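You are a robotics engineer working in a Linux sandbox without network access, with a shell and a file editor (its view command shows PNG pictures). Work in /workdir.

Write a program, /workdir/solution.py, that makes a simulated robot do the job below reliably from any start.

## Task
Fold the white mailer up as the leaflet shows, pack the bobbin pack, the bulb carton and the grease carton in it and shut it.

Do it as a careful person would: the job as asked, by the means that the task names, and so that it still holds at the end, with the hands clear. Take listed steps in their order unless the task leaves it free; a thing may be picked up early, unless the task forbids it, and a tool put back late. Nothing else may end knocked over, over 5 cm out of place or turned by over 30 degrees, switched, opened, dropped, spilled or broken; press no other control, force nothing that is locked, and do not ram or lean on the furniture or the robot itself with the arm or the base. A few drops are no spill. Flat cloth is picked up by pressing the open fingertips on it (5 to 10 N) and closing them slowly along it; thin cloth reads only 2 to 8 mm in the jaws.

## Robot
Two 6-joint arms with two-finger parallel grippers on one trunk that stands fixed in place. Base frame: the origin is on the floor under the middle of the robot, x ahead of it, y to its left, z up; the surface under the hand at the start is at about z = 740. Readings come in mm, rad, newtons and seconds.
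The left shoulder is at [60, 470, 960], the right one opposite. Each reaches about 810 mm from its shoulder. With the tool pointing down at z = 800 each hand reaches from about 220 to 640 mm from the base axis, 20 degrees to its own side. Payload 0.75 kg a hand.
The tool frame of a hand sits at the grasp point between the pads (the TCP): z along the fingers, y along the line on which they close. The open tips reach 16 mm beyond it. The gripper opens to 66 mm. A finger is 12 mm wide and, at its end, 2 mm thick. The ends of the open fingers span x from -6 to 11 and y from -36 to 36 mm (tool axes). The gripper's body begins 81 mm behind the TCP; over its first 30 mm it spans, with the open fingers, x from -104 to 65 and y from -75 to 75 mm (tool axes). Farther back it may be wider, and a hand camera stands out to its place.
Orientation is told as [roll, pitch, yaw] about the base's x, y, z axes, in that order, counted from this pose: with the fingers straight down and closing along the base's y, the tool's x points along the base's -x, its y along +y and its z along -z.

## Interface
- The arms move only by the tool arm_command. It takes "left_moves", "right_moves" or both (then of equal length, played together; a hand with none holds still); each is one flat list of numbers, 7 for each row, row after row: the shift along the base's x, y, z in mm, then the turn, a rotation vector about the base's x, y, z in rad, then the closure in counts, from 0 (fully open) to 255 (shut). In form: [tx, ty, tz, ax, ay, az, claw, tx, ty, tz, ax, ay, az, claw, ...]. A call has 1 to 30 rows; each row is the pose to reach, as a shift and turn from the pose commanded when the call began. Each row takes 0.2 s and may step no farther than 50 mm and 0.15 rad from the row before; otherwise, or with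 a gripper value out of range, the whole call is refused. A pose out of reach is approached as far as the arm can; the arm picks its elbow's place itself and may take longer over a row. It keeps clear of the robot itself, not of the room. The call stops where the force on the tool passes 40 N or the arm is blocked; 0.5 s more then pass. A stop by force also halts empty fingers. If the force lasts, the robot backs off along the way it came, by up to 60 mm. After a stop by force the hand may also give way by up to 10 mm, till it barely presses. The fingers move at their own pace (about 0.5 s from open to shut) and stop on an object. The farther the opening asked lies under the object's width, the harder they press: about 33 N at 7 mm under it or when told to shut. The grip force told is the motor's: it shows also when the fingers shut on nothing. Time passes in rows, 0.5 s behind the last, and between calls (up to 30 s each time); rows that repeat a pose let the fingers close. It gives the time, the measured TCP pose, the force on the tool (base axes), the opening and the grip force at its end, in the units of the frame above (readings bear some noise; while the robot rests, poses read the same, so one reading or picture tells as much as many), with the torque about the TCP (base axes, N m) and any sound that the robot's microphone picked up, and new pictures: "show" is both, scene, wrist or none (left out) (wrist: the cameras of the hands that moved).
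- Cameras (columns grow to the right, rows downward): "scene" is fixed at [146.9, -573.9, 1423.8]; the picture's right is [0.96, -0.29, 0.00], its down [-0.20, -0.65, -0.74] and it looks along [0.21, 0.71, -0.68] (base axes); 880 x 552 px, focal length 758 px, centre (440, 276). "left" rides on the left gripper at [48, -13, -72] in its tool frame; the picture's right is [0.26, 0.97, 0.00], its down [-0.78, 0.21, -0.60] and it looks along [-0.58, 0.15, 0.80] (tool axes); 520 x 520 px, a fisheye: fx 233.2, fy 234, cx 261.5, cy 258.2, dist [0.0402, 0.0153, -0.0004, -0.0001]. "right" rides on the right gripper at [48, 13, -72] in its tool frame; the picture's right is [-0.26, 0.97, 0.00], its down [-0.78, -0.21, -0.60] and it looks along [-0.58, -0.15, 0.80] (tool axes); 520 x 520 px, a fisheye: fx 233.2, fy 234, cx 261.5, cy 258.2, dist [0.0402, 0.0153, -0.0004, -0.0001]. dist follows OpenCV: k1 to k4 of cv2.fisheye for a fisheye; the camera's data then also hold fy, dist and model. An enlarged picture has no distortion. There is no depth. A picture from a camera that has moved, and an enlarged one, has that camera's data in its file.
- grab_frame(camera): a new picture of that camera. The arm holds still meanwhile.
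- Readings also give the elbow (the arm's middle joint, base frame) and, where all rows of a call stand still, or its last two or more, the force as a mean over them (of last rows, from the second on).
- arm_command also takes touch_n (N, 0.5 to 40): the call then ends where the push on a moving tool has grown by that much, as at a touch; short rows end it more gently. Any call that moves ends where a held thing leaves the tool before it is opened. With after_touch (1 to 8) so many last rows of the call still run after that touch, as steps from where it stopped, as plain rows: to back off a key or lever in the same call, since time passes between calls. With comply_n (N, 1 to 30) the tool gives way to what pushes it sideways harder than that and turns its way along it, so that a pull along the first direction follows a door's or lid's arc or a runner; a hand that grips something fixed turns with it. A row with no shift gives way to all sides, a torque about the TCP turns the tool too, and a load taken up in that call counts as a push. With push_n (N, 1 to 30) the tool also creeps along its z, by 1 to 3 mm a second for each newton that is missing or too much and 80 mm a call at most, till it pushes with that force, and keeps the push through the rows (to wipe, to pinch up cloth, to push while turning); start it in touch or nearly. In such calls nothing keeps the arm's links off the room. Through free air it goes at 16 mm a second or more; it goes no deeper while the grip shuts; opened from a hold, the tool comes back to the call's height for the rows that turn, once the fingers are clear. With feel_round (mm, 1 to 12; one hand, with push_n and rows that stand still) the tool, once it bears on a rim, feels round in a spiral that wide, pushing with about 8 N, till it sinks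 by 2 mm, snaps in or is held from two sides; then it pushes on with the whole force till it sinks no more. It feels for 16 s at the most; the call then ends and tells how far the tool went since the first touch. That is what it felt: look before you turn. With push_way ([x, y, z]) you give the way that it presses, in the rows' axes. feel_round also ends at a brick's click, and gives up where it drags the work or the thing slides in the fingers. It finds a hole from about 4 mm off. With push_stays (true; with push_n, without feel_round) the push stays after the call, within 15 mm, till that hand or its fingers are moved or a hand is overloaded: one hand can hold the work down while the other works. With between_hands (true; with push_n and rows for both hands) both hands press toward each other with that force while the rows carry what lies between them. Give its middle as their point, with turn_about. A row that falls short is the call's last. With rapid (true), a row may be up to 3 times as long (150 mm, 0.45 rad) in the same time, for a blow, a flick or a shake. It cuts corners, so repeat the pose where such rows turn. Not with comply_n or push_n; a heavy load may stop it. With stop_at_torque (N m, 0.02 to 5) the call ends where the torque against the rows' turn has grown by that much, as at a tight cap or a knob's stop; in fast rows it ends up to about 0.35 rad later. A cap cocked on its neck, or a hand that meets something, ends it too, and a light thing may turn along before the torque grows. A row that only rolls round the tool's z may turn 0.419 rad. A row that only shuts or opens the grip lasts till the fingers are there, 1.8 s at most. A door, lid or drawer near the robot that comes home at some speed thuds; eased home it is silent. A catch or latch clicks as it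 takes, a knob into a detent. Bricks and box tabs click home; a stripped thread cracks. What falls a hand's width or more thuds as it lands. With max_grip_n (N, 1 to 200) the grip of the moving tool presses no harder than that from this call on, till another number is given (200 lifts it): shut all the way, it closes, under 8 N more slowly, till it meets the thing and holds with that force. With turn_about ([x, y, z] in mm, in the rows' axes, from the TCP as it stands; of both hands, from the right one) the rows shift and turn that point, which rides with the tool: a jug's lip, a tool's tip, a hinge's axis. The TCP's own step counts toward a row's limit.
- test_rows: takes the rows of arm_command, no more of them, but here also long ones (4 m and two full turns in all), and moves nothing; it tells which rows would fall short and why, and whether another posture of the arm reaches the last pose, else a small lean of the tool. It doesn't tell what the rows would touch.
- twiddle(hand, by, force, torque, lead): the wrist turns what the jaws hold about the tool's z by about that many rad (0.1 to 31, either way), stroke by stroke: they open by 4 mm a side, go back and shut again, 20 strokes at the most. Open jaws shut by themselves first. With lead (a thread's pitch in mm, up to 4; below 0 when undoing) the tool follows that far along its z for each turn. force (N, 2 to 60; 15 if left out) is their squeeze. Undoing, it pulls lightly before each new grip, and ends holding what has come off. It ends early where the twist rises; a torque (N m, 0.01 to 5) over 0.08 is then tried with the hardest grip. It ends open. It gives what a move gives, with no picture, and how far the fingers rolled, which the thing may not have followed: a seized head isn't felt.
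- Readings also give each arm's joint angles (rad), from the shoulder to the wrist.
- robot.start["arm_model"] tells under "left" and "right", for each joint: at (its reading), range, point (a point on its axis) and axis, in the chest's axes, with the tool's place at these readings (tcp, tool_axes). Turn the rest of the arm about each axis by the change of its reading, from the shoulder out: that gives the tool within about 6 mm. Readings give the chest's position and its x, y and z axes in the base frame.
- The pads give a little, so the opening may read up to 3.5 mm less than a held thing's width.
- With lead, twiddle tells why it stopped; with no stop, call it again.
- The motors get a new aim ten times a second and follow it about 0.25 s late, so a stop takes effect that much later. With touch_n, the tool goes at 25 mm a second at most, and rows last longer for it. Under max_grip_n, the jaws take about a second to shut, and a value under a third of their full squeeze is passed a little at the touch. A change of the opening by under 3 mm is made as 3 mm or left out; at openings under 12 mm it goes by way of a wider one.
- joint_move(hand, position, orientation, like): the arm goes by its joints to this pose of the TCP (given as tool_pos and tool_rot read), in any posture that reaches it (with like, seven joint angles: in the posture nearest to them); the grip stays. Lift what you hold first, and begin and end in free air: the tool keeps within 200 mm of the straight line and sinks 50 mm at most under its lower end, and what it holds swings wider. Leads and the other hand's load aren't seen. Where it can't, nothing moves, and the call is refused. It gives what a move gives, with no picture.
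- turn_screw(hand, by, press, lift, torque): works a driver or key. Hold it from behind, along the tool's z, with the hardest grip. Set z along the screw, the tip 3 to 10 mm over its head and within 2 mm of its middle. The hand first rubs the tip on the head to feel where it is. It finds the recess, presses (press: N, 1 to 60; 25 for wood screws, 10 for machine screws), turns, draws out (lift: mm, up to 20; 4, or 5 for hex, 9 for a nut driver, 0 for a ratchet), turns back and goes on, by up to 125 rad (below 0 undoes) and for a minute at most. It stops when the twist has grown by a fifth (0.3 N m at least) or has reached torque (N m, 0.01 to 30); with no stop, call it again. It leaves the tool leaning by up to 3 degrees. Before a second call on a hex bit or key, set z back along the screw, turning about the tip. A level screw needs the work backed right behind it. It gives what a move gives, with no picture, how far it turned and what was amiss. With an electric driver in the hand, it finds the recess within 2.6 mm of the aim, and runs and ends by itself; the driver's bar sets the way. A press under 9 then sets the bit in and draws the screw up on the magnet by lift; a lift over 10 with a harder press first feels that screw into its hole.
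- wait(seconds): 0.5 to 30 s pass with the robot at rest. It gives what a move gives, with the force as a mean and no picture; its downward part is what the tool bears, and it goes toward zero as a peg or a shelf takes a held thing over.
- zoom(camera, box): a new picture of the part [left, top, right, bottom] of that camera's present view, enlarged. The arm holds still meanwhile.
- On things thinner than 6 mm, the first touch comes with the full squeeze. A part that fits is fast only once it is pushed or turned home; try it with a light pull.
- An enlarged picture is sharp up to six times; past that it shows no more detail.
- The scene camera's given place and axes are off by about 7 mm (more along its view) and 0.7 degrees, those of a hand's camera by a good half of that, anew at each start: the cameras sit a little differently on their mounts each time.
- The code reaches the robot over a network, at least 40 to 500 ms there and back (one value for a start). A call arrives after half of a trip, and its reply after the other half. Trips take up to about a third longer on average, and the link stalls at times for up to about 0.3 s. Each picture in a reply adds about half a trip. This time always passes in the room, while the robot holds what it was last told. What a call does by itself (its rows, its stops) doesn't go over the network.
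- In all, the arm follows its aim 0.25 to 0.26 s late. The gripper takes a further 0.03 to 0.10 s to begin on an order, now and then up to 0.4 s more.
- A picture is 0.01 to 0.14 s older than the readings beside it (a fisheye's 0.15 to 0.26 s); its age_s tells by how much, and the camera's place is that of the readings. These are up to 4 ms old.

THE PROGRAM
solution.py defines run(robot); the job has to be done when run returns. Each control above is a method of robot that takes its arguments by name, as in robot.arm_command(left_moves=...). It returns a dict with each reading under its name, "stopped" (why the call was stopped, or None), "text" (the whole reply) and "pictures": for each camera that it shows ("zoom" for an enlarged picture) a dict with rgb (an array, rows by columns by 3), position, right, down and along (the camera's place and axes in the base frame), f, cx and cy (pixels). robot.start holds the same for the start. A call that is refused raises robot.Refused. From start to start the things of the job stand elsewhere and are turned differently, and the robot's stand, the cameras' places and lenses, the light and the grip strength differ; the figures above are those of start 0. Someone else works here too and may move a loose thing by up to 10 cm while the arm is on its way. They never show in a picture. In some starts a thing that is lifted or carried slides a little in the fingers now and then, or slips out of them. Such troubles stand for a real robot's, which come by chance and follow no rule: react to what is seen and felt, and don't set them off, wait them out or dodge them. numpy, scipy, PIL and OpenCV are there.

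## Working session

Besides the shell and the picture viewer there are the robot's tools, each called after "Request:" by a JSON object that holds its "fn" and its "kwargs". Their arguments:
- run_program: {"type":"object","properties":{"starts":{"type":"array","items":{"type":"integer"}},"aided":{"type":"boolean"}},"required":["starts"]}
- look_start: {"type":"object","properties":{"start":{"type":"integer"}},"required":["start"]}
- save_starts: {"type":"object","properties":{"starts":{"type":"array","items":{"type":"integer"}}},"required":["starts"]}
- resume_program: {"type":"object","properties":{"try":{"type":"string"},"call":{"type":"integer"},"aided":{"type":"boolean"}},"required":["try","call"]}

Start 0 reads:
time_s: 0.0
left_tool_pos: [267.7, 112.4, 1068.2]
left_tool_rot: [0.019, 0.01, -0.004]
left_wrist_force: [-0.1, -0.4, 0.4]
left_torque: [-0.04, 0.0, -0.02]
left_grip_width: 66.0
left_grasp_force: 0.1
left_joint angles: [1.045, 0.204, 0.0, 1.279, 0.0, 1.681, 1.04]
left_elbow: [120.0, 367.1, 1242.1]
right_tool_pos: [266.7, -110.3, 1065.2]
right_tool_rot: [-0.017, 0.01, 0.005]
right_wrist_force: [-0.2, -0.4, -0.4]
right_torque: [-0.01, -0.01, 0.0]
right_grip_width: 66.0
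right_grasp_force: 0.1
right_joint angles: [1.049, 0.206, 0.0, 1.286, 0.002, 1.67, 1.044]
right_elbow: [120.0, -366.1, 1241.0]
chest position: [0.1, 0.0, 960.1]
chest axes: [[1.0, 0.0, 0.0], [0.0, 1.0, 0.0], [0.0, 0.0, 1.0]]
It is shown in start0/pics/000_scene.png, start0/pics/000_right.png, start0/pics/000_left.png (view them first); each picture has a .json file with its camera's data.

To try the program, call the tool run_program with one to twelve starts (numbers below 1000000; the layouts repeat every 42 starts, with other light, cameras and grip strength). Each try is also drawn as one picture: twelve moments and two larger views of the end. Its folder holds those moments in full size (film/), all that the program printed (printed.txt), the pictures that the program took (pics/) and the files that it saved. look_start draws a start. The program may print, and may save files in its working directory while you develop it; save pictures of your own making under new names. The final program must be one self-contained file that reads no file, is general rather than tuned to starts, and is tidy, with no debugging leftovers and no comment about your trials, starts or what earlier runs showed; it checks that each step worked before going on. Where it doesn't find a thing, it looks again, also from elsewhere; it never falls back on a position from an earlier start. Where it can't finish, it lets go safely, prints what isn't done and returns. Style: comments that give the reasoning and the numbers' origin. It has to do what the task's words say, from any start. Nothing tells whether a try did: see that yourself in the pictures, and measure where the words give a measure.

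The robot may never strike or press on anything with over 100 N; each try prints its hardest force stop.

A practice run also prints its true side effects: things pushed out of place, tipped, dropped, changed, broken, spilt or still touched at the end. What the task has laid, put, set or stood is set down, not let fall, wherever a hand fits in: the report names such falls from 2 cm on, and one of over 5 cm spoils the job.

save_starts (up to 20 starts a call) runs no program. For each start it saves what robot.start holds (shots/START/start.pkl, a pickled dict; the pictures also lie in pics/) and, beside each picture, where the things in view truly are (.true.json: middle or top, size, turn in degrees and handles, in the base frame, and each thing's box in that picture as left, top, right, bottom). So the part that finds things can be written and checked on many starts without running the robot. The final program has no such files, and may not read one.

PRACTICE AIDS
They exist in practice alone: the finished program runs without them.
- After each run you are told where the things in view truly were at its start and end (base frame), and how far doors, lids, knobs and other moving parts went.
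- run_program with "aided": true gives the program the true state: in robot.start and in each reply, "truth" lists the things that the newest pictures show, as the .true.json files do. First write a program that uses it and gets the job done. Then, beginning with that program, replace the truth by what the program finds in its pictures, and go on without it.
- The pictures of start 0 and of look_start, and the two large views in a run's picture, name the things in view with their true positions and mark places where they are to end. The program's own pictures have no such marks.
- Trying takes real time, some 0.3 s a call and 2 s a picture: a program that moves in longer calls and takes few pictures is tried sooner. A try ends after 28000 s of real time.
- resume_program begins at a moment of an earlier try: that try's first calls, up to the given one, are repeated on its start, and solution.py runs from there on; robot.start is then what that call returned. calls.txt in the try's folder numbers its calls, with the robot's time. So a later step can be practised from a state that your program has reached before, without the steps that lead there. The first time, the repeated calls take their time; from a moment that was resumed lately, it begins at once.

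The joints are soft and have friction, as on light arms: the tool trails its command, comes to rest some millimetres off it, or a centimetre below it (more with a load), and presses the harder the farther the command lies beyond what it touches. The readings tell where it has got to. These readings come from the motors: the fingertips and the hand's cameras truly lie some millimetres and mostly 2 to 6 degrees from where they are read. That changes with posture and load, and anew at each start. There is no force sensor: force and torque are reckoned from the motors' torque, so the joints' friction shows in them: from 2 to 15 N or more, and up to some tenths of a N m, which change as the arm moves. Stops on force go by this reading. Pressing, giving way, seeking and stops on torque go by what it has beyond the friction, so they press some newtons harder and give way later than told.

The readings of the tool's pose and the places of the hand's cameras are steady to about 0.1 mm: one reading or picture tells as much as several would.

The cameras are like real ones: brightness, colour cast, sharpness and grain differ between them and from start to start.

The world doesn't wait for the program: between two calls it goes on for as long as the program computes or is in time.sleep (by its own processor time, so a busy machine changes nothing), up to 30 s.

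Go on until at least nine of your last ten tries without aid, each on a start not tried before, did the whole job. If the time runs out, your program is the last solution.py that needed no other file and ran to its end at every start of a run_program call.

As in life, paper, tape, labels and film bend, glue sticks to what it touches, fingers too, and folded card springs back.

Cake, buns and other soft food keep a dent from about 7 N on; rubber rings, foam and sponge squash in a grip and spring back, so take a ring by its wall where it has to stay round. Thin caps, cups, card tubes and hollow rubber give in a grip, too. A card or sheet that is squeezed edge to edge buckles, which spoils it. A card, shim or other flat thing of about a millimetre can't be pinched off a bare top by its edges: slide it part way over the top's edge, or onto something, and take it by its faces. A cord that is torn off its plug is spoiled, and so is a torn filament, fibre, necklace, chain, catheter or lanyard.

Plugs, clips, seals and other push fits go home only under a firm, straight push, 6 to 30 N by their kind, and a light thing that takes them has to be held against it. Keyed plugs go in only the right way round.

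```bash
cd /workdir; ls -laR . | head -50; cat start0/pics/*.json; nproc; free -g; python3 -V
```

```text
.:
total 16
drwxr-xr-x  4 agent agent 4096 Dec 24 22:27 .
drwxr-xr-x 22 root  root  4096 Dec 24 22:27 ..
drwxr-xr-x  2 agent agent 4096 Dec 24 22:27 pics
drwxr-xr-x  3 agent agent 4096 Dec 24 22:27 start0

./pics:
total 8
drwxr-xr-x 2 agent agent 4096 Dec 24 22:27 .
drwxr-xr-x 4 agent agent 4096 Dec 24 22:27 ..

./start0:
total 12
drwxr-xr-x 3 agent agent 4096 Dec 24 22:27 .
drwxr-xr-x 4 agent agent 4096 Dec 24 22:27 ..
drwxr-xr-x 2 agent agent 4096 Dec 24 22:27 pics

./start0/pics:
total 1520
drwxr-xr-x 2 agent agent   4096 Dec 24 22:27 .
drwxr-xr-x 3 agent agent   4096 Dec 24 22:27 ..
-rw-r--r-- 1 agent agent    270 Jan  1  1970 000_left.json
-rw-r--r-- 1 agent agent 423693 Jan  1  1970 000_left.png
-rw-r--r-- 1 agent agent    270 Jan  1  1970 000_right.json
-rw-r--r-- 1 agent agent 339076 Jan  1  1970 000_right.png
-rw-r--r-- 1 agent agent    197 Jan  1  1970 000_scene.json
-rw-r--r-- 1 agent agent 769074 Jan  1  1970 000_scene.png
{"position": [220.4, 98.3, 1140.2], "right": [-0.2538, 0.967, 0.021], "down": [0.7823, 0.1923, 0.5924], "along": [0.5689, 0.1668, -0.8053], "f": 233.2, "cx": 261.5, "cy": 258.2, "fy": 234.0, "dist": [0.0402, 0.0153, -0.0004, -0.0001], "model": "fisheye", "age_s": 0.258}{"position": [219.0, -96.1, 1137.6], "right": [0.25, 0.968, -0.0196], "down": [0.7827, -0.1902, 0.5927], "along": [0.57, -0.1636, -0.8052], "f": 233.2, "cx": 261.5, "cy": 258.2, "fy": 234.0, "dist": [0.0402, 0.0153, -0.0004, -0.0001], "model": "fisheye", "age_s": 0.243}{"position": [146.9, -573.9, 1423.8], "right": [0.9572, -0.2894, 0.0], "down": [-0.1955, -0.6468, -0.7372], "along": [0.2133, 0.7056, -0.6757], "f": 758.3, "cx": 440.0, "cy": 276.0, "age_s": 0.088}2
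               total        used        free      shared  buff/cache   available
Mem:               3           0           3           0           0           3
Swap:              0           0           0
Python 3.13.15
```

View /workdir/start0/pics/000_scene.png

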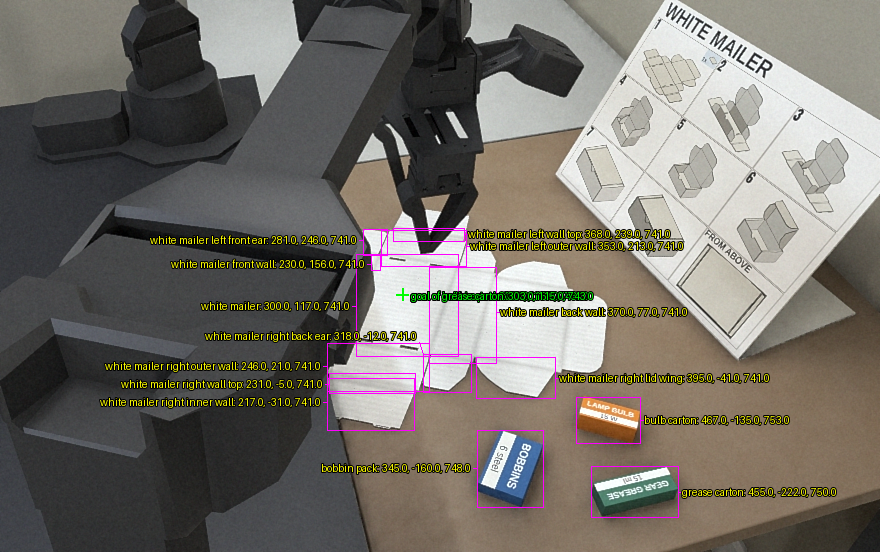

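View /workdir/start0/pics/000_left.png

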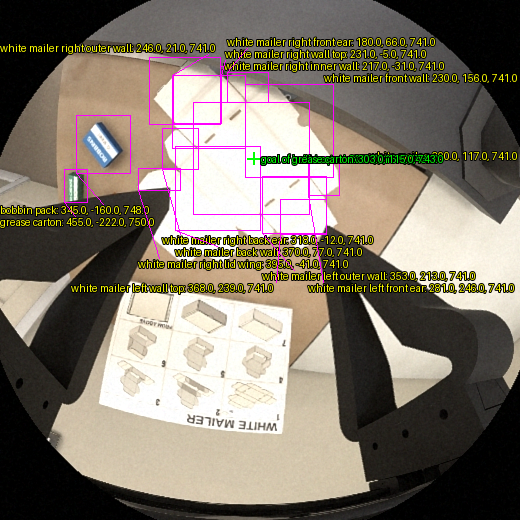

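View /workdir/start0/pics/000_right.png

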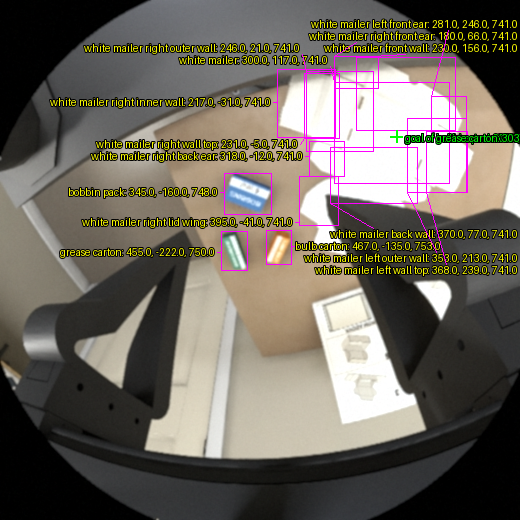

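Request:
{"fn": "save_starts", "kwargs": {"starts": [0,1,2,3,4,5,6,7,8,9,10,11,12,13,14,15,16,17,18,19]}}

```text
shots/0: start.pkl, pics/000_scene.true.json, pics/000_right.true.json, pics/000_left.true.json
shots/1: start.pkl, pics/000_scene.true.json, pics/000_right.true.json, pics/000_left.true.json
shots/2: start.pkl, pics/000_scene.true.json, pics/000_right.true.json, pics/000_left.true.json
shots/3: start.pkl, pics/000_scene.true.json, pics/000_right.true.json, pics/000_left.true.json
shots/4: start.pkl, pics/000_scene.true.json, pics/000_right.true.json, pics/000_left.true.json
shots/5: start.pkl, pics/000_scene.true.json, pics/000_right.true.json, pics/000_left.true.json
shots/6: start.pkl, pics/000_scene.true.json, pics/000_right.true.json, pics/000_left.true.json
shots/7: start.pkl, pics/000_scene.true.json, pics/000_right.true.json, pics/000_left.true.json
shots/8: start.pkl, pics/000_scene.true.json, pics/000_right.true.json, pics/000_left.true.json
shots/9: start.pkl, pics/000_scene.true.json, pics/000_right.true.json, pics/000_left.true.json
shots/10: start.pkl, pics/000_scene.true.json, pics/000_right.true.json, pics/000_left.true.json
shots/11: start.pkl, pics/000_scene.true.json, pics/000_right.true.json, pics/000_left.true.json
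shots/12: start.pkl, pics/000_scene.true.json, pics/000_right.true.json, pics/000_left.true.json
shots/13: start.pkl, pics/000_scene.true.json, pics/000_right.true.json, pics/000_left.true.json
shots/14: start.pkl, pics/000_scene.true.json, pics/000_right.true.json, pics/000_left.true.json
shots/15: start.pkl, pics/000_scene.true.json, pics/000_right.true.json, pics/000_left.true.json
shots/16: start.pkl, pics/000_scene.true.json, pics/000_right.true.json, pics/000_left.true.json
shots/17: start.pkl, pics/000_scene.true.json, pics/000_right.true.json, pics/000_left.true.json
shots/18: start.pkl, pics/000_scene.true.json, pics/000_right.true.json, pics/000_left.true.json
shots/19: start.pkl, pics/000_scene.true.json, pics/000_right.true.json, pics/000_left.true.json
```

Request:
{"fn": "look_start", "kwargs": {"start": 1}}

```text
time_s: 0.0
left_tool_pos: [360.6, 257.8, 1070.8]
left_tool_rot: [0.011, 0.018, -0.002]
left_wrist_force: [0.3, 0.0, -0.6]
left_torque: [-0.05, -0.06, 0.03]
left_grip_width: 66.0
left_grasp_force: 0.0
left_joint angles: [0.614, 0.042, 0.0, 1.484, 0.002, 1.637, 0.611]
left_elbow: [119.1, 428.0, 1257.0]
right_tool_pos: [337.9, -98.5, 969.3]
right_tool_rot: [-0.017, 0.012, 0.007]
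right_wrist_force: [0.5, 0.4, -0.3]
right_torque: [0.03, -0.03, 0.0]
right_grip_width: 66.0
right_grasp_force: 0.1
right_joint angles: [0.929, 0.4, 0.0, 1.318, 0.0, 1.445, 0.922]
right_elbow: [163.1, -332.0, 1212.8]
chest position: [0.0, -0.1, 959.9]
chest axes: [[1.0, 0.0, 0.0], [0.0, 1.0, 0.0], [0.0, 0.0, 1.0]]
pictures: runs/002_start1/pics/000_scene.png, runs/002_start1/pics/000_right.png, runs/002_start1/pics/000_left.png
```

```bash
cd /workdir; ls shots/0 shots/0/pics; cat shots/0/pics/000_scene.true.json | python3 -m json.tool --compact | fold -w 200; python3 -c "
import pickle
s=pickle.load(open('shots/0/start.pkl','rb'))
for k,v in s.items():
    if k=='pictures':
        for c,p in v.items(): print(c,{a:(b if a!='rgb' else b.shape) for a,b in p.items()})
    else: print(k,v)
"; pip list 2>/dev/null
```

```text
shots/0:
pics
start.pkl

shots/0/pics:
000_left.json
000_left.png
000_left.true.json
000_right.json
000_right.png
000_right.true.json
000_scene.json
000_scene.png
000_scene.true.json
{"time_s":0.0,"things":[{"name":"white mailer","centre":[300.0,117.0,741.0],"size":[166.0,108.0,3.0],"yaw":-119.0,"tilt":0,"foot_top_z":[740.0,743.0],"box":[356,254,458,356]},{"name":"bobbin pack","ce
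ntre":[345.0,-160.0,748.0],"size":[48.0,70.0,17.0],"yaw":141.0,"tilt":0,"foot_top_z":[740.0,757.0],"box":[477,430,543,507]},{"name":"white mailer inside","top":[303.0,115.0,743.0],"size":[122.0,81.0],
"yaw":-119.0},{"name":"bulb carton","centre":[467.0,-135.0,753.0],"size":[26.0,62.0,26.0],"yaw":-125.0,"tilt":0,"foot_top_z":[740.0,766.0],"box":[576,397,640,443]},{"name":"grease carton","centre":[45
5.0,-222.0,750.0],"size":[28.0,80.0,20.0],"yaw":88.0,"tilt":0,"foot_top_z":[740.0,760.0],"box":[591,466,678,517]},{"name":"white mailer front wall","centre":[230.0,156.0,741.0],"moves":"turns","axis":
[0.49,0.87,0.0],"pivot":[253.0,143.0,741.0],"now":0.0,"shut_open":[90.0,0.0],"box":[371,254,380,270]},{"name":"white mailer right inner wall","centre":[217.0,-31.0,741.0],"handles":[[208.0,-46.0,741.0
]],"moves":"turns","axis":[-0.87,0.49,0.0],"pivot":[229.0,-8.0,741.0],"now":0.0,"shut_open":[90.0,0.0],"box":[327,378,414,430]},{"name":"white mailer right wall top","centre":[231.0,-5.0,741.0],"moves
":"turns","axis":[-0.87,0.49,0.0],"pivot":[233.0,-2.0,741.0],"now":0.0,"shut_open":[90.0,0.0],"box":[329,373,415,393]},{"name":"white mailer right back ear","centre":[318.0,-12.0,741.0],"handles":[[30
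5.0,-26.0,741.0]],"moves":"turns","axis":[-0.87,0.49,0.0],"pivot":[331.0,7.0,741.0],"now":0.0,"shut_open":[90.0,0.0],"box":[423,354,471,392]},{"name":"white mailer right outer wall","centre":[246.0,21
.0,741.0],"moves":"turns","axis":[-0.87,0.49,0.0],"pivot":[259.0,44.0,741.0],"now":-0.0,"shut_open":[90.0,0.0],"box":[327,343,429,391]},{"name":"white mailer right front ear","centre":[180.0,66.0,741.
0],"handles":[[174.0,48.0,741.0]],"moves":"turns","axis":[-0.87,0.49,0.0],"pivot":[190.0,87.0,741.0],"now":-0.0,"shut_open":[90.0,0.0]},{"name":"white mailer back wall","centre":[370.0,77.0,741.0],"mo
ves":"turns","axis":[-0.49,-0.87,0.0],"pivot":[347.0,90.0,741.0],"now":-0.0,"shut_open":[90.0,0.0],"box":[429,267,496,363]},{"name":"white mailer right lid wing","centre":[395.0,-41.0,741.0],"handles"
:[[397.0,-61.0,741.0]],"moves":"turns","axis":[-0.87,0.49,0.0],"pivot":[402.0,-23.0,741.0],"now":0.0,"shut_open":[90.0,0.0],"box":[476,357,555,398]},{"name":"white mailer left outer wall","centre":[35
3.0,213.0,741.0],"moves":"turns","axis":[0.87,-0.49,0.0],"pivot":[340.0,190.0,741.0],"now":-0.0,"shut_open":[90.0,0.0],"box":[381,230,466,266]},{"name":"white mailer left front ear","centre":[281.0,24
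6.0,741.0],"handles":[[294.0,260.0,741.0]],"moves":"turns","axis":[0.87,-0.49,0.0],"pivot":[268.0,226.0,741.0],"now":-0.0,"shut_open":[90.0,0.0],"box":[363,229,387,255]},{"name":"white mailer left wal
l top","centre":[368.0,239.0,741.0],"moves":"turns","axis":[0.87,-0.49,0.0],"pivot":[366.0,236.0,741.0],"now":0.0,"shut_open":[90.0,0.0],"box":[393,228,464,241]}]}
stopped None
text time_s: 0.0
left_tool_pos: [267.7, 112.4, 1068.2]
left_tool_rot: [0.019, 0.01, -0.004]
left_wrist_force: [-0.1, -0.4, 0.4]
left_torque: [-0.04, 0.0, -0.02]
left_grip_width: 66.0
left_grasp_force: 0.1
left_joint angles: [1.045, 0.204, 0.0, 1.279, 0.0, 1.681, 1.04]
left_elbow: [120.0, 367.1, 1242.1]
right_tool_pos: [266.7, -110.3, 1065.2]
right_tool_rot: [-0.017, 0.01, 0.005]
right_wrist_force: [-0.2, -0.4, -0.4]
right_torque: [-0.01, -0.01, 0.0]
right_grip_width: 66.0
right_grasp_force: 0.1
right_joint angles: [1.049, 0.206, 0.0, 1.286, 0.002, 1.67, 1.044]
right_elbow: [120.0, -366.1, 1241.0]
chest position: [0.1, 0.0, 960.1]
chest axes: [[1.0, 0.0, 0.0], [0.0, 1.0, 0.0], [0.0, 0.0, 1.0]]
time_s 0.0
left_tool_pos [267.7, 112.4, 1068.2]
left_tool_rot [0.019, 0.01, -0.004]
left_wrist_force [-0.1, -0.4, 0.4]
left_torque [-0.04, 0.0, -0.02]
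left_grip_width 66.0
left_grasp_force 0.1
left_joint angles [1.045, 0.204, 0.0, 1.279, 0.0, 1.681, 1.04]
left_elbow [120.0, 367.1, 1242.1]
right_tool_pos [266.7, -110.3, 1065.2]
right_tool_rot [-0.017, 0.01, 0.005]
right_wrist_force [-0.2, -0.4, -0.4]
right_torque [-0.01, -0.01, 0.0]
right_grip_width 66.0
right_grasp_force 0.1
right_joint angles [1.049, 0.206, 0.0, 1.286, 0.002, 1.67, 1.044]
right_elbow [120.0, -366.1, 1241.0]
chest position [0.1, 0.0, 960.1]
chest axes [[1.0, 0.0, 0.0], [0.0, 1.0, 0.0], [0.0, 0.0, 1.0]]
scene {'position': array([ 146.9, -573.9, 1423.8]), 'right': array([ 0.9572, -0.2894,  0.    ]), 'down': array([-0.1955, -0.6468, -0.7372]), 'along': array([ 0.2133,  0.7056, -0.6757]), 'f': 758.3, 'cx': 440.0, 'cy': 276.0, 'age_s': 0.088, 'rgb': (552, 880, 3)}
right {'position': array([ 219. ,  -96.1, 1137.6]), 'right': array([ 0.25  ,  0.968 , -0.0196]), 'down': array([ 0.7827, -0.1902,  0.5927]), 'along': array([ 0.57  , -0.1636, -0.8052]), 'f': 233.2, 'cx': 261.5, 'cy': 258.2, 'fy': 234.0, 'dist': array([ 0.0402,  0.0153, -0.0004, -0.0001]), 'model': 'fisheye', 'age_s': 0.243, 'rgb': (520, 520, 3)}
left {'position': array([ 220.4,   98.3, 1140.2]), 'right': array([-0.2538,  0.967 ,  0.021 ]), 'down': array([0.7823, 0.1923, 0.5924]), 'along': array([ 0.5689,  0.1668, -0.8053]), 'f': 233.2, 'cx': 261.5, 'cy': 258.2, 'fy': 234.0, 'dist': array([ 0.0402,  0.0153, -0.0004, -0.0001]), 'model': 'fisheye', 'age_s': 0.258, 'rgb': (520, 520, 3)}
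arm_model {'left': {'at': [1.0451, 0.20455, 0.0, 1.2788, 0.00017, 1.68128, 1.04109], 'range': [[-3.05433, 3.05433], [-1.81514, 1.22173], [0.0, 0.0], [0.03491, 3.10669], [-3.05433, 3.05433], [-1.8326, 2.19911], [-3.05433, 3.05433]], 'point': [[60.0, 470.0, -48.0], [60.0, 470.0, 0.0], [60.0, 470.0, 0.0], [119.8, 366.9, 281.7], [219.8, 194.5, 299.1], [269.8, 108.4, 307.9], [268.6, 110.4, 203.1]], 'axis': [[0.0, 0.0, -1.0], [0.865, 0.5018, 0.0], [0.0, 0.0, 0.0], [0.865, 0.5018, 0.0], [-0.4999, 0.8617, -0.0873], [0.865, 0.5018, -0.0002], [0.0118, -0.0199, 0.9997]], 'slides': [False, False, False, False, False, False, False], 'tcp': [267.5, 112.3, 108.2], 'tool_axes': [[-0.9999, 0.0032, 0.0111], [0.0034, 0.9998, 0.0198], [-0.011, 0.0199, -0.9997]]}, 'right': {'at': [1.04877, 0.2063, 0.0, 1.28561, 0.00087, 1.67028, 1.04318], 'range': [[-3.05433, 3.05433], [-1.81514, 1.22173], [0.0, 0.0], [0.03491, 3.10669], [-3.05433, 3.05433], [-1.8326, 2.19911], [-3.05433, 3.05433]], 'point': [[60.0, -470.0, -48.1], [60.0, -470.0, 0.0], [60.0, -470.0, 0.0], [119.7, -366.2, 281.5], [219.1, -193.4, 297.2], [268.8, -107.0, 305.1], [267.7, -108.8, 200.4]], 'axis': [[0.0, 0.0, 1.0], [-0.8668, 0.4987, 0.0], [0.0, 0.0, 0.0], [-0.8668, 0.4987, 0.0], [0.4971, 0.8641, 0.0788], [-0.8668, 0.4986, 0.0009], [-0.011, -0.0173, -0.9998]], 'slides': [False, False, False, False, False, False, False], 'tcp': [266.7, -110.5, 105.4], 'tool_axes': [[-0.9999, -0.0048, 0.0103], [-0.005, 0.9998, -0.0173], [-0.0102, -0.0173, -0.9998]]}}
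```

View /workdir/runs/002_start1/pics/000_scene.png

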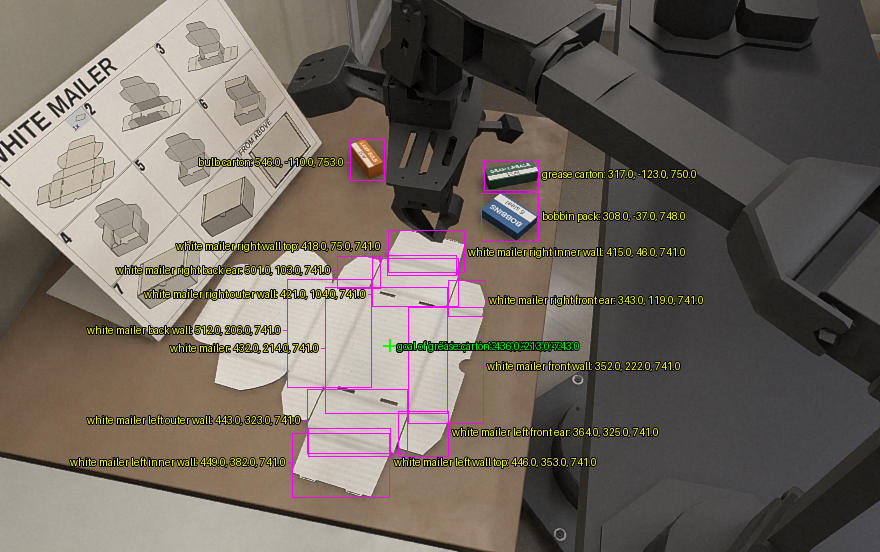

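```bash
cd /workdir; mkdir -p tmp; cat > tmp/mosaic.py <<'E'
import sys,cv2,numpy as np
def mosaic(files,cols,w,out,labels=None):
    ims=[]
    for i,f in enumerate(files):
        im=cv2.imread(f) if isinstance(f,str) else f
        h=int(im.shape[0]*w/im.shape[1])
        im=cv2.resize(im,(w,h),interpolation=cv2.INTER_AREA if w<im.shape[1] else cv2.INTER_CUBIC)
        if labels: cv2.putText(im,str(labels[i]),(5,18),0,0.55,(0,255,255),2)
        ims.append(im)
    H=max(i.shape[0] for i in ims)
    ims=[np.pad(i,((0,H-i.shape[0]),(0,0),(0,0))) for i in ims]
    while len(ims)%cols: ims.append(np.zeros_like(ims[0]))
    cv2.imwrite(out,np.vstack([np.hstack(ims[i:i+cols]) for i in range(0,len(ims),cols)]))
if __name__=='__main__':
    mosaic(sys.argv[4:],int(sys.argv[2]),int(sys.argv[3]),sys.argv[1],[f.split('/')[-1] for f in sys.argv[4:]])
E
python3 -c "
import sys; sys.path.insert(0,'tmp')
from mosaic import *
mosaic([f'shots/{i}/pics/000_scene.png' for i in range(20)],4,480,'tmp/m.png',list(range(20)))
"
python3 - <<'E'
import json,pickle
for i in range(20):
    T={}
    for c in ('scene','left','right'):
        for t in json.load(open(f'/workdir/shots/{i}/pics/000_{c}.true.json'))['things']: T[t['name']]=t
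    s=pickle.load(open(f'/workdir/shots/{i}/start.pkl','rb'))
    print(i,s['pictures']['scene']['position'],s['left_tool_pos'],s['right_tool_pos'])
    for n,t in T.items():
        if 'size' in t: print('    ',n,t.get('centre',t.get('top')),t['size'],t['yaw'])
E
```

```text
0 [ 146.9 -573.9 1423.8] [267.7, 112.4, 1068.2] [266.7, -110.3, 1065.2]
     white mailer [300.0, 117.0, 741.0] [166.0, 108.0, 3.0] -119.0
     bobbin pack [345.0, -160.0, 748.0] [48.0, 70.0, 17.0] 141.0
     white mailer inside [303.0, 115.0, 743.0] [122.0, 81.0] -119.0
     bulb carton [467.0, -135.0, 753.0] [26.0, 62.0, 26.0] -125.0
     grease carton [455.0, -222.0, 750.0] [28.0, 80.0, 20.0] 88.0
1 [ 276.1  676.5 1522.1] [360.6, 257.8, 1070.8] [337.9, -98.5, 969.3]
     white mailer [432.0, 214.0, 741.0] [166.0, 108.0, 3.0] -96.0
     bobbin pack [308.0, -37.0, 748.0] [48.0, 70.0, 17.0] -122.0
     white mailer inside [436.0, 213.0, 743.0] [122.0, 81.0] -96.0
     bulb carton [546.0, -110.0, 753.0] [26.0, 62.0, 26.0] 42.0
     grease carton [317.0, -123.0, 750.0] [28.0, 80.0, 20.0] 116.0
2 [  89.7 -684.  1836.4] [409.9, 230.0, 1013.8] [370.5, -192.0, 1007.8]
     white mailer [372.0, 146.0, 741.0] [166.0, 108.0, 3.0] -65.0
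     bobbin pack [322.0, -96.0, 748.0] [48.0, 70.0, 17.0] 156.0
     white mailer inside [375.0, 148.0, 743.0] [122.0, 81.0] -65.0
     bulb carton [556.0, -64.0, 753.0] [26.0, 62.0, 26.0] 0.0
     grease carton [362.0, -211.0, 750.0] [28.0, 80.0, 20.0] 34.0
3 [ 277.3 -508.2 1371.8] [344.5, 336.6, 990.7] [285.6, -34.5, 1059.5]
     white mailer [432.0, 289.0, 741.0] [166.0, 108.0, 3.0] -109.0
     bobbin pack [311.0, -22.0, 748.0] [48.0, 70.0, 17.0] -13.0
     white mailer inside [436.0, 287.0, 743.0] [122.0, 81.0] -109.0
     bulb carton [613.0, -46.0, 753.0] [26.0, 62.0, 26.0] 23.0
     grease carton [428.0, -44.0, 750.0] [28.0, 80.0, 20.0] -49.0
4 [ 152.3 1040.3 1668.4] [382.0, 303.0, 972.1] [284.9, -42.3, 1069.0]
     white mailer [348.0, 274.0, 741.0] [166.0, 108.0, 3.0] -109.0
     bobbin pack [511.0, -134.0, 748.0] [48.0, 70.0, 17.0] 127.0
     white mailer inside [352.0, 273.0, 743.0] [122.0, 81.0] -109.0
     bulb carton [409.0, -70.0, 753.0] [26.0, 62.0, 26.0] -29.0
     grease carton [533.0, 81.0, 750.0] [28.0, 80.0, 20.0] -123.0
5 [ 236.7  752.6 1344. ] [385.7, 159.9, 978.6] [359.0, -212.3, 1016.2]
     white mailer [348.0, 119.0, 741.0] [166.0, 108.0, 3.0] -56.0
     bobbin pack [428.0, -160.0, 748.0] [48.0, 70.0, 17.0] 151.0
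     white mailer inside [351.0, 121.0, 743.0] [122.0, 81.0] -56.0
     bulb carton [538.0, -129.0, 753.0] [26.0, 62.0, 26.0] 167.0
     grease carton [291.0, -260.0, 750.0] [28.0, 80.0, 20.0] 28.0
6 [-118.9 1474.7 1680.8] [414.9, 394.4, 965.8] [287.1, -0.8, 990.4]
     white mailer [396.0, 310.0, 741.0] [166.0, 108.0, 3.0] -61.0
     bobbin pack [460.0, -108.0, 748.0] [48.0, 70.0, 17.0] -137.0
     white mailer inside [399.0, 312.0, 743.0] [122.0, 81.0] -61.0
     bulb carton [313.0, -62.0, 753.0] [26.0, 62.0, 26.0] 93.0
     grease carton [475.0, 9.0, 750.0] [28.0, 80.0, 20.0] -102.0
7 [ -63.7 -350.5 1608.3] [331.0, 124.8, 991.8] [352.2, -224.6, 1009.3]
     white mailer [271.0, 106.0, 741.0] [166.0, 108.0, 3.0] -97.0
     bobbin pack [364.0, -94.0, 748.0] [48.0, 70.0, 17.0] -23.0
     white mailer inside [275.0, 106.0, 743.0] [122.0, 81.0] -97.0
     bulb carton [394.0, -213.0, 753.0] [26.0, 62.0, 26.0] 151.0
     grease carton [488.0, -252.0, 750.0] [28.0, 80.0, 20.0] -67.0
8 [ 111.5  741.5 1399.5] [362.3, 208.4, 1029.3] [387.0, -153.7, 980.0]
     white mailer [312.0, 184.0, 741.0] [166.0, 108.0, 3.0] -88.0
     bobbin pack [433.0, -61.0, 748.0] [48.0, 70.0, 17.0] 12.0
     white mailer inside [316.0, 184.0, 743.0] [122.0, 81.0] -88.0
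     bulb carton [483.0, -178.0, 753.0] [26.0, 62.0, 26.0] -77.0
     grease carton [354.0, -116.0, 750.0] [28.0, 80.0, 20.0] 153.0
9 [ 299.8  689.4 1402.2] [378.2, 176.7, 982.3] [375.1, -182.8, 1011.9]
     white mailer [351.0, 98.0, 741.0] [166.0, 108.0, 3.0] -68.0
     bobbin pack [534.0, -134.0, 748.0] [48.0, 70.0, 17.0] -82.0
     white mailer inside [354.0, 99.0, 743.0] [122.0, 81.0] -68.0
     bulb carton [522.0, -40.0, 753.0] [26.0, 62.0, 26.0] 152.0
     grease carton [355.0, -218.0, 750.0] [28.0, 80.0, 20.0] 43.0
10 [ 381.1  851.8 1408.7] [395.0, 256.1, 1050.9] [342.3, -81.8, 1001.9]
     white mailer [481.0, 259.0, 741.0] [166.0, 108.0, 3.0] -68.0
     bobbin pack [535.0, -130.0, 748.0] [48.0, 70.0, 17.0] -64.0
     white mailer inside [484.0, 261.0, 743.0] [122.0, 81.0] -68.0
     bulb carton [359.0, 15.0, 753.0] [26.0, 62.0, 26.0] -89.0
     grease carton [404.0, -139.0, 750.0] [28.0, 80.0, 20.0] -146.0
11 [-234.6 1011.8 2061.7] [304.4, 180.8, 1063.6] [274.8, -89.7, 1061.5]
     white mailer [322.0, 234.0, 741.0] [166.0, 108.0, 3.0] -99.0
     bobbin pack [287.0, -69.0, 748.0] [48.0, 70.0, 17.0] 11.0
     white mailer inside [326.0, 233.0, 743.0] [122.0, 81.0] -99.0
     bulb carton [322.0, -170.0, 753.0] [26.0, 62.0, 26.0] 150.0
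     grease carton [399.0, -109.0, 750.0] [28.0, 80.0, 20.0] -22.0
12 [ 107.  -629.5 1804.1] [423.9, 231.7, 997.4] [328.7, -128.9, 1053.5]
     white mailer [339.0, 206.0, 741.0] [166.0, 108.0, 3.0] -30.0
     bobbin pack [461.0, -36.0, 748.0] [48.0, 70.0, 17.0] -57.0
     white mailer inside [341.0, 210.0, 743.0] [122.0, 81.0] -30.0
     bulb carton [543.0, -159.0, 753.0] [26.0, 62.0, 26.0] 113.0
     grease carton [363.0, -142.0, 750.0] [28.0, 80.0, 20.0] -120.0
13 [ 362.3  848.4 1357.9] [374.3, 304.4, 1041.9] [285.0, -42.6, 1043.4]
     white mailer [413.0, 257.0, 741.0] [166.0, 108.0, 3.0] -59.0
     bobbin pack [336.0, 53.0, 748.0] [48.0, 70.0, 17.0] -105.0
     white mailer inside [416.0, 259.0, 743.0] [122.0, 81.0] -59.0
     bulb carton [538.0, -7.0, 753.0] [26.0, 62.0, 26.0] 1.0
     grease carton [529.0, -111.0, 750.0] [28.0, 80.0, 20.0] 31.0
14 [ -95.  1053.3 2188.5] [390.8, 323.3, 970.3] [286.9, -16.3, 1058.8]
     white mailer [290.0, 262.0, 741.0] [166.0, 108.0, 3.0] -65.0
     bobbin pack [475.0, -99.0, 748.0] [48.0, 70.0, 17.0] -77.0
     white mailer inside [294.0, 263.0, 743.0] [122.0, 81.0] -65.0
     bulb carton [391.0, -37.0, 753.0] [26.0, 62.0, 26.0] 9.0
     grease carton [321.0, -23.0, 750.0] [28.0, 80.0, 20.0] 13.0
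15 [  89.  -241.4 1560.9] [380.2, 173.1, 993.7] [331.2, -120.1, 986.3]
     white mailer [375.0, 184.0, 741.0] [166.0, 108.0, 3.0] -81.0
     bobbin pack [523.0, -56.0, 748.0] [48.0, 70.0, 17.0] 122.0
     white mailer inside [379.0, 185.0, 743.0] [122.0, 81.0] -81.0
     bulb carton [486.0, -162.0, 753.0] [26.0, 62.0, 26.0] 113.0
     grease carton [394.0, -100.0, 750.0] [28.0, 80.0, 20.0] 121.0
16 [ 170.7  623.1 1524.1] [373.4, 187.0, 1003.9] [338.3, -98.3, 1028.1]
     white mailer [266.0, 178.0, 741.0] [166.0, 108.0, 3.0] -87.0
     bobbin pack [482.0, -83.0, 748.0] [48.0, 70.0, 17.0] 7.0
     white mailer inside [270.0, 178.0, 743.0] [122.0, 81.0] -87.0
     bulb carton [283.0, -160.0, 753.0] [26.0, 62.0, 26.0] -14.0
     grease carton [396.0, -179.0, 750.0] [28.0, 80.0, 20.0] 144.0
17 [ 416.1  593.  1546.6] [312.3, 166.8, 1058.9] [336.2, -106.1, 1043.8]
     white mailer [420.0, 167.0, 741.0] [166.0, 108.0, 3.0] -74.0
     bobbin pack [442.0, -207.0, 748.0] [48.0, 70.0, 17.0] -23.0
     white mailer inside [423.0, 168.0, 743.0] [122.0, 81.0] -74.0
     bulb carton [549.0, -39.0, 753.0] [26.0, 62.0, 26.0] -167.0
     grease carton [313.0, -82.0, 750.0] [28.0, 80.0, 20.0] 68.0
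18 [ 159.8  751.2 1315.8] [358.7, 214.5, 973.8] [335.9, -107.1, 995.4]
     white mailer [345.0, 162.0, 741.0] [166.0, 108.0, 3.0] -96.0
     bobbin pack [448.0, -149.0, 748.0] [48.0, 70.0, 17.0] -95.0
     white mailer inside [349.0, 161.0, 743.0] [122.0, 81.0] -96.0
     bulb carton [333.0, -109.0, 753.0] [26.0, 62.0, 26.0] -10.0
     grease carton [487.0, -42.0, 750.0] [28.0, 80.0, 20.0] 46.0
19 [  77.9 -608.4 1829.2] [367.3, 200.0, 992.9] [340.0, -92.1, 987.6]
     white mailer [254.0, 184.0, 741.0] [166.0, 108.0, 3.0] -81.0
     bobbin pack [302.0, -170.0, 748.0] [48.0, 70.0, 17.0] 156.0
     white mailer inside [258.0, 185.0, 743.0] [122.0, 81.0] -81.0
     bulb carton [370.0, -78.0, 753.0] [26.0, 62.0, 26.0] -55.0
     grease carton [464.0, -43.0, 750.0] [28.0, 80.0, 20.0] 145.0
```

View /workdir/tmp/m.png

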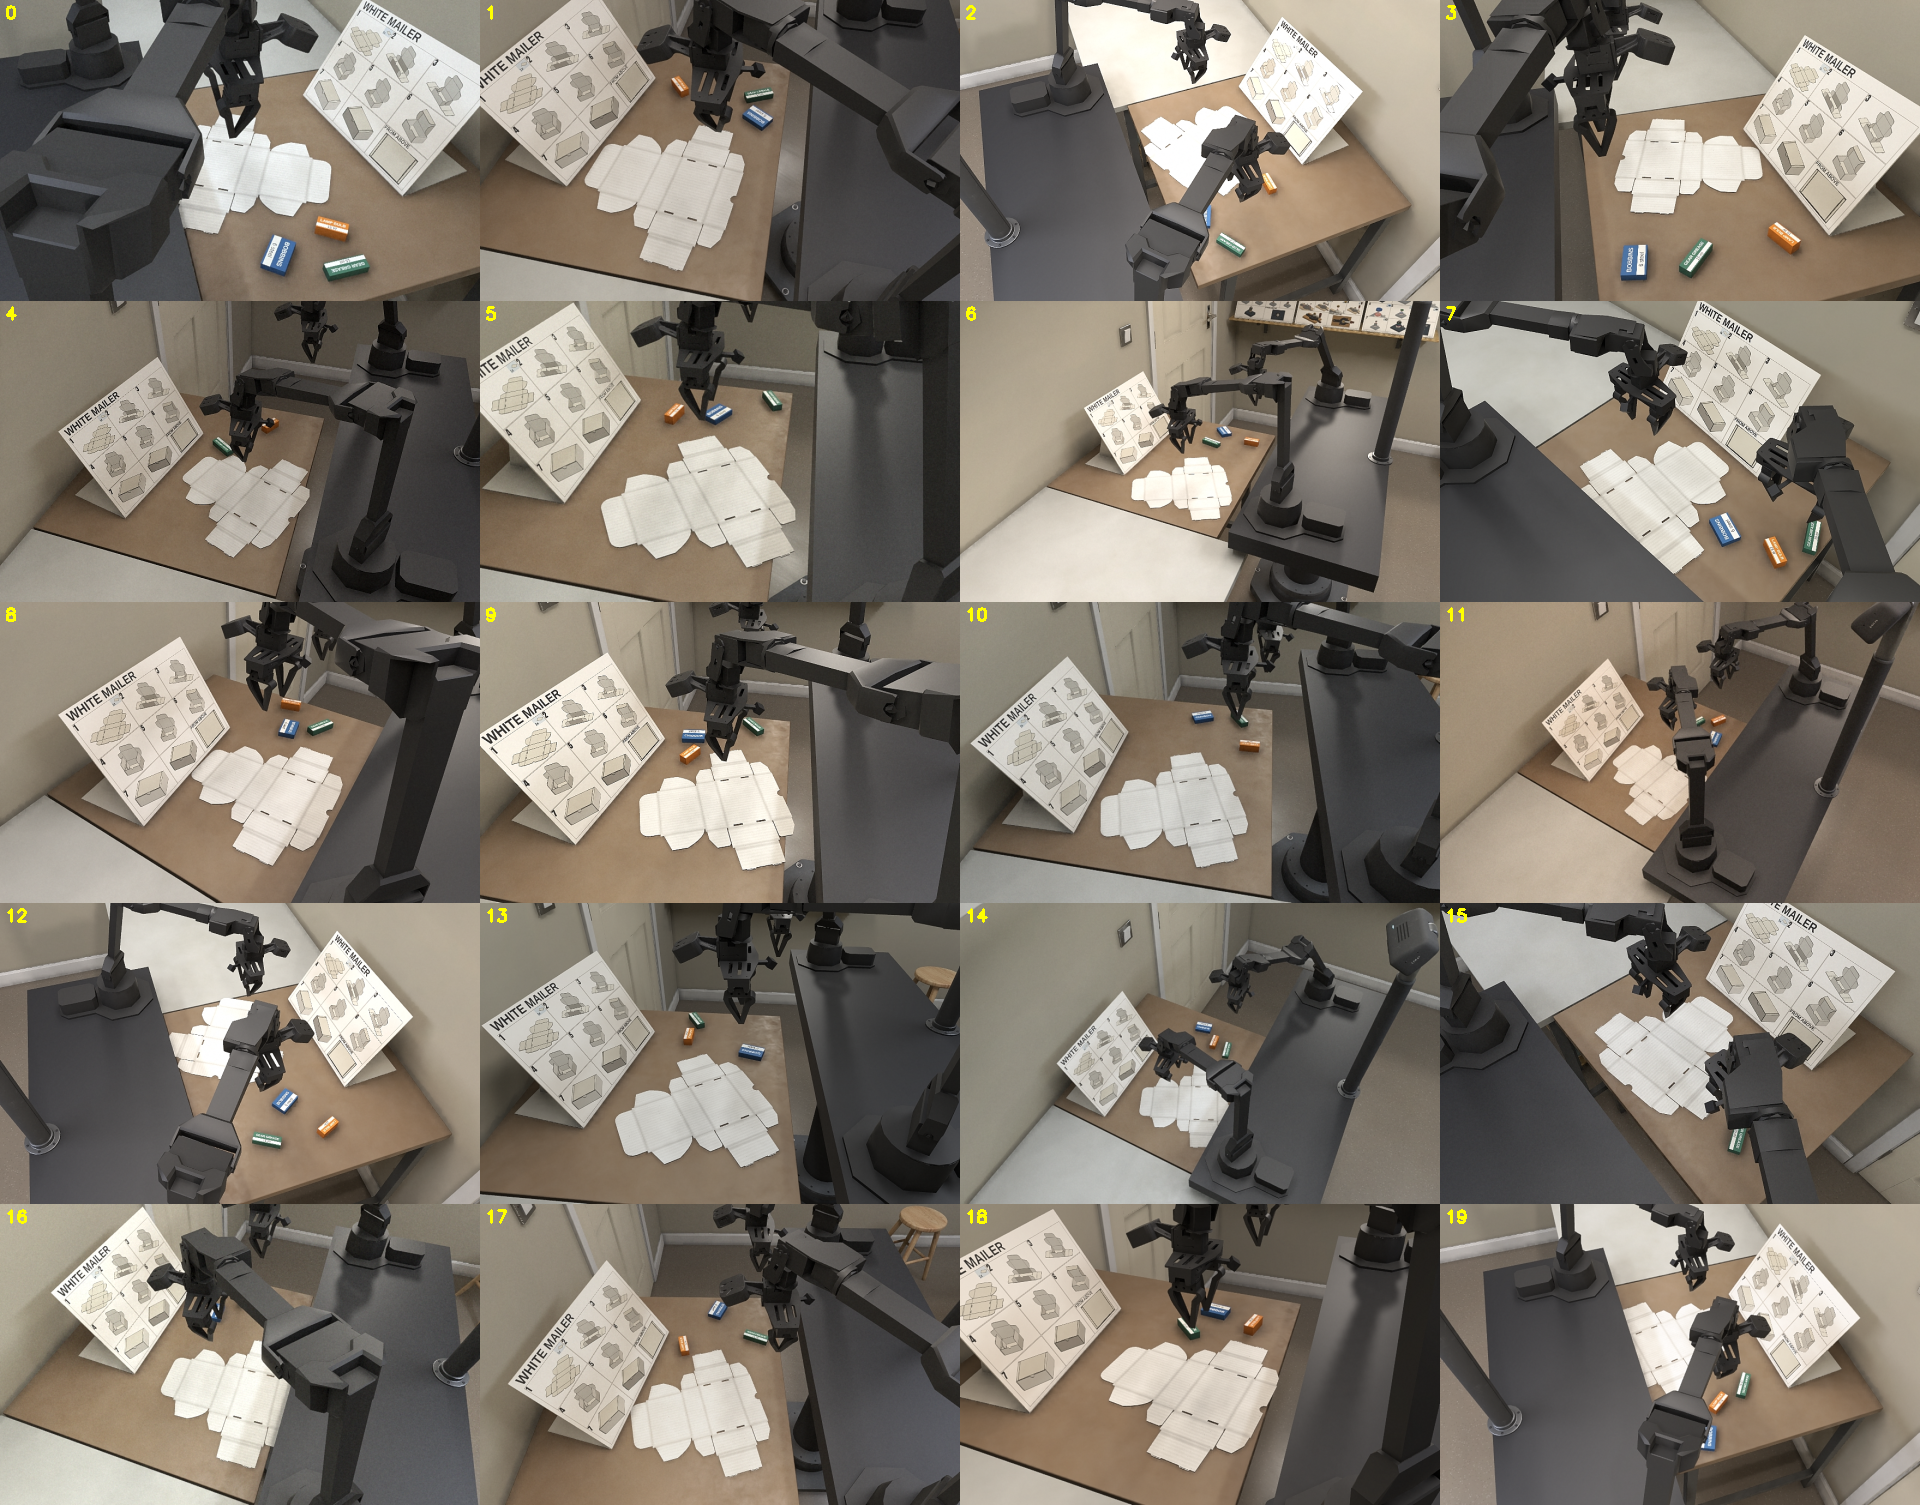

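Request:
{"fn": "save_starts", "kwargs": {"starts": [20,21,22,23,24,25,26,27,28,29,30,31,32,33,34,35,36,37,38,39]}}

```text
shots/20: start.pkl, pics/000_scene.true.json, pics/000_right.true.json, pics/000_left.true.json
shots/21: start.pkl, pics/000_scene.true.json, pics/000_right.true.json, pics/000_left.true.json
shots/22: start.pkl, pics/000_scene.true.json, pics/000_right.true.json, pics/000_left.true.json
shots/23: start.pkl, pics/000_scene.true.json, pics/000_right.true.json, pics/000_left.true.json
shots/24: start.pkl, pics/000_scene.true.json, pics/000_right.true.json, pics/000_left.true.json
shots/25: start.pkl, pics/000_scene.true.json, pics/000_right.true.json, pics/000_left.true.json
shots/26: start.pkl, pics/000_scene.true.json, pics/000_right.true.json, pics/000_left.true.json
shots/27: start.pkl, pics/000_scene.true.json, pics/000_right.true.json, pics/000_left.true.json
shots/28: start.pkl, pics/000_scene.true.json, pics/000_right.true.json, pics/000_left.true.json
shots/29: start.pkl, pics/000_scene.true.json, pics/000_right.true.json, pics/000_left.true.json
shots/30: start.pkl, pics/000_scene.true.json, pics/000_right.true.json, pics/000_left.true.json
shots/31: start.pkl, pics/000_scene.true.json, pics/000_right.true.json, pics/000_left.true.json
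shots/32: start.pkl, pics/000_scene.true.json, pics/000_right.true.json, pics/000_left.true.json
shots/33: start.pkl, pics/000_scene.true.json, pics/000_right.true.json, pics/000_left.true.json
shots/34: start.pkl, pics/000_scene.true.json, pics/000_right.true.json, pics/000_left.true.json
shots/35: start.pkl, pics/000_scene.true.json, pics/000_right.true.json, pics/000_left.true.json
shots/36: start.pkl, pics/000_scene.true.json, pics/000_right.true.json, pics/000_left.true.json
shots/37: start.pkl, pics/000_scene.true.json, pics/000_right.true.json, pics/000_left.true.json
shots/38: start.pkl, pics/000_scene.true.json, pics/000_right.true.json, pics/000_left.true.json
shots/39: start.pkl, pics/000_scene.true.json, pics/000_right.true.json, pics/000_left.true.json
```

Request:
{"fn": "save_starts", "kwargs": {"starts": [40,41,42,43,44,45]}}

```text
shots/40: start.pkl, pics/000_scene.true.json, pics/000_right.true.json, pics/000_left.true.json
shots/41: start.pkl, pics/000_scene.true.json, pics/000_right.true.json, pics/000_left.true.json
shots/42: start.pkl, pics/000_scene.true.json, pics/000_right.true.json, pics/000_left.true.json
shots/43: start.pkl, pics/000_scene.true.json, pics/000_right.true.json, pics/000_left.true.json
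shots/44: start.pkl, pics/000_scene.true.json, pics/000_right.true.json, pics/000_left.true.json
shots/45: start.pkl, pics/000_scene.true.json, pics/000_right.true.json, pics/000_left.true.json
```

```bash
cd /workdir; cat > solution.py <<'E'
import numpy as np
def run(robot):
    for box in ([0,0,330,340],[0,90,170,260],[80,20,250,190],[50,170,220,340],[160,70,330,240],[180,220,500,510],[340,220,500,380],[270,360,470,510],[180,220,360,400]):
        r=robot.zoom(camera='scene',box=box)
        p=r['pictures']['zoom']; print({k:(v if k!='rgb' else v.shape) for k,v in p.items()})
    print(r['text'])
    print(dir(robot))
E
```

```text
(no output)
```

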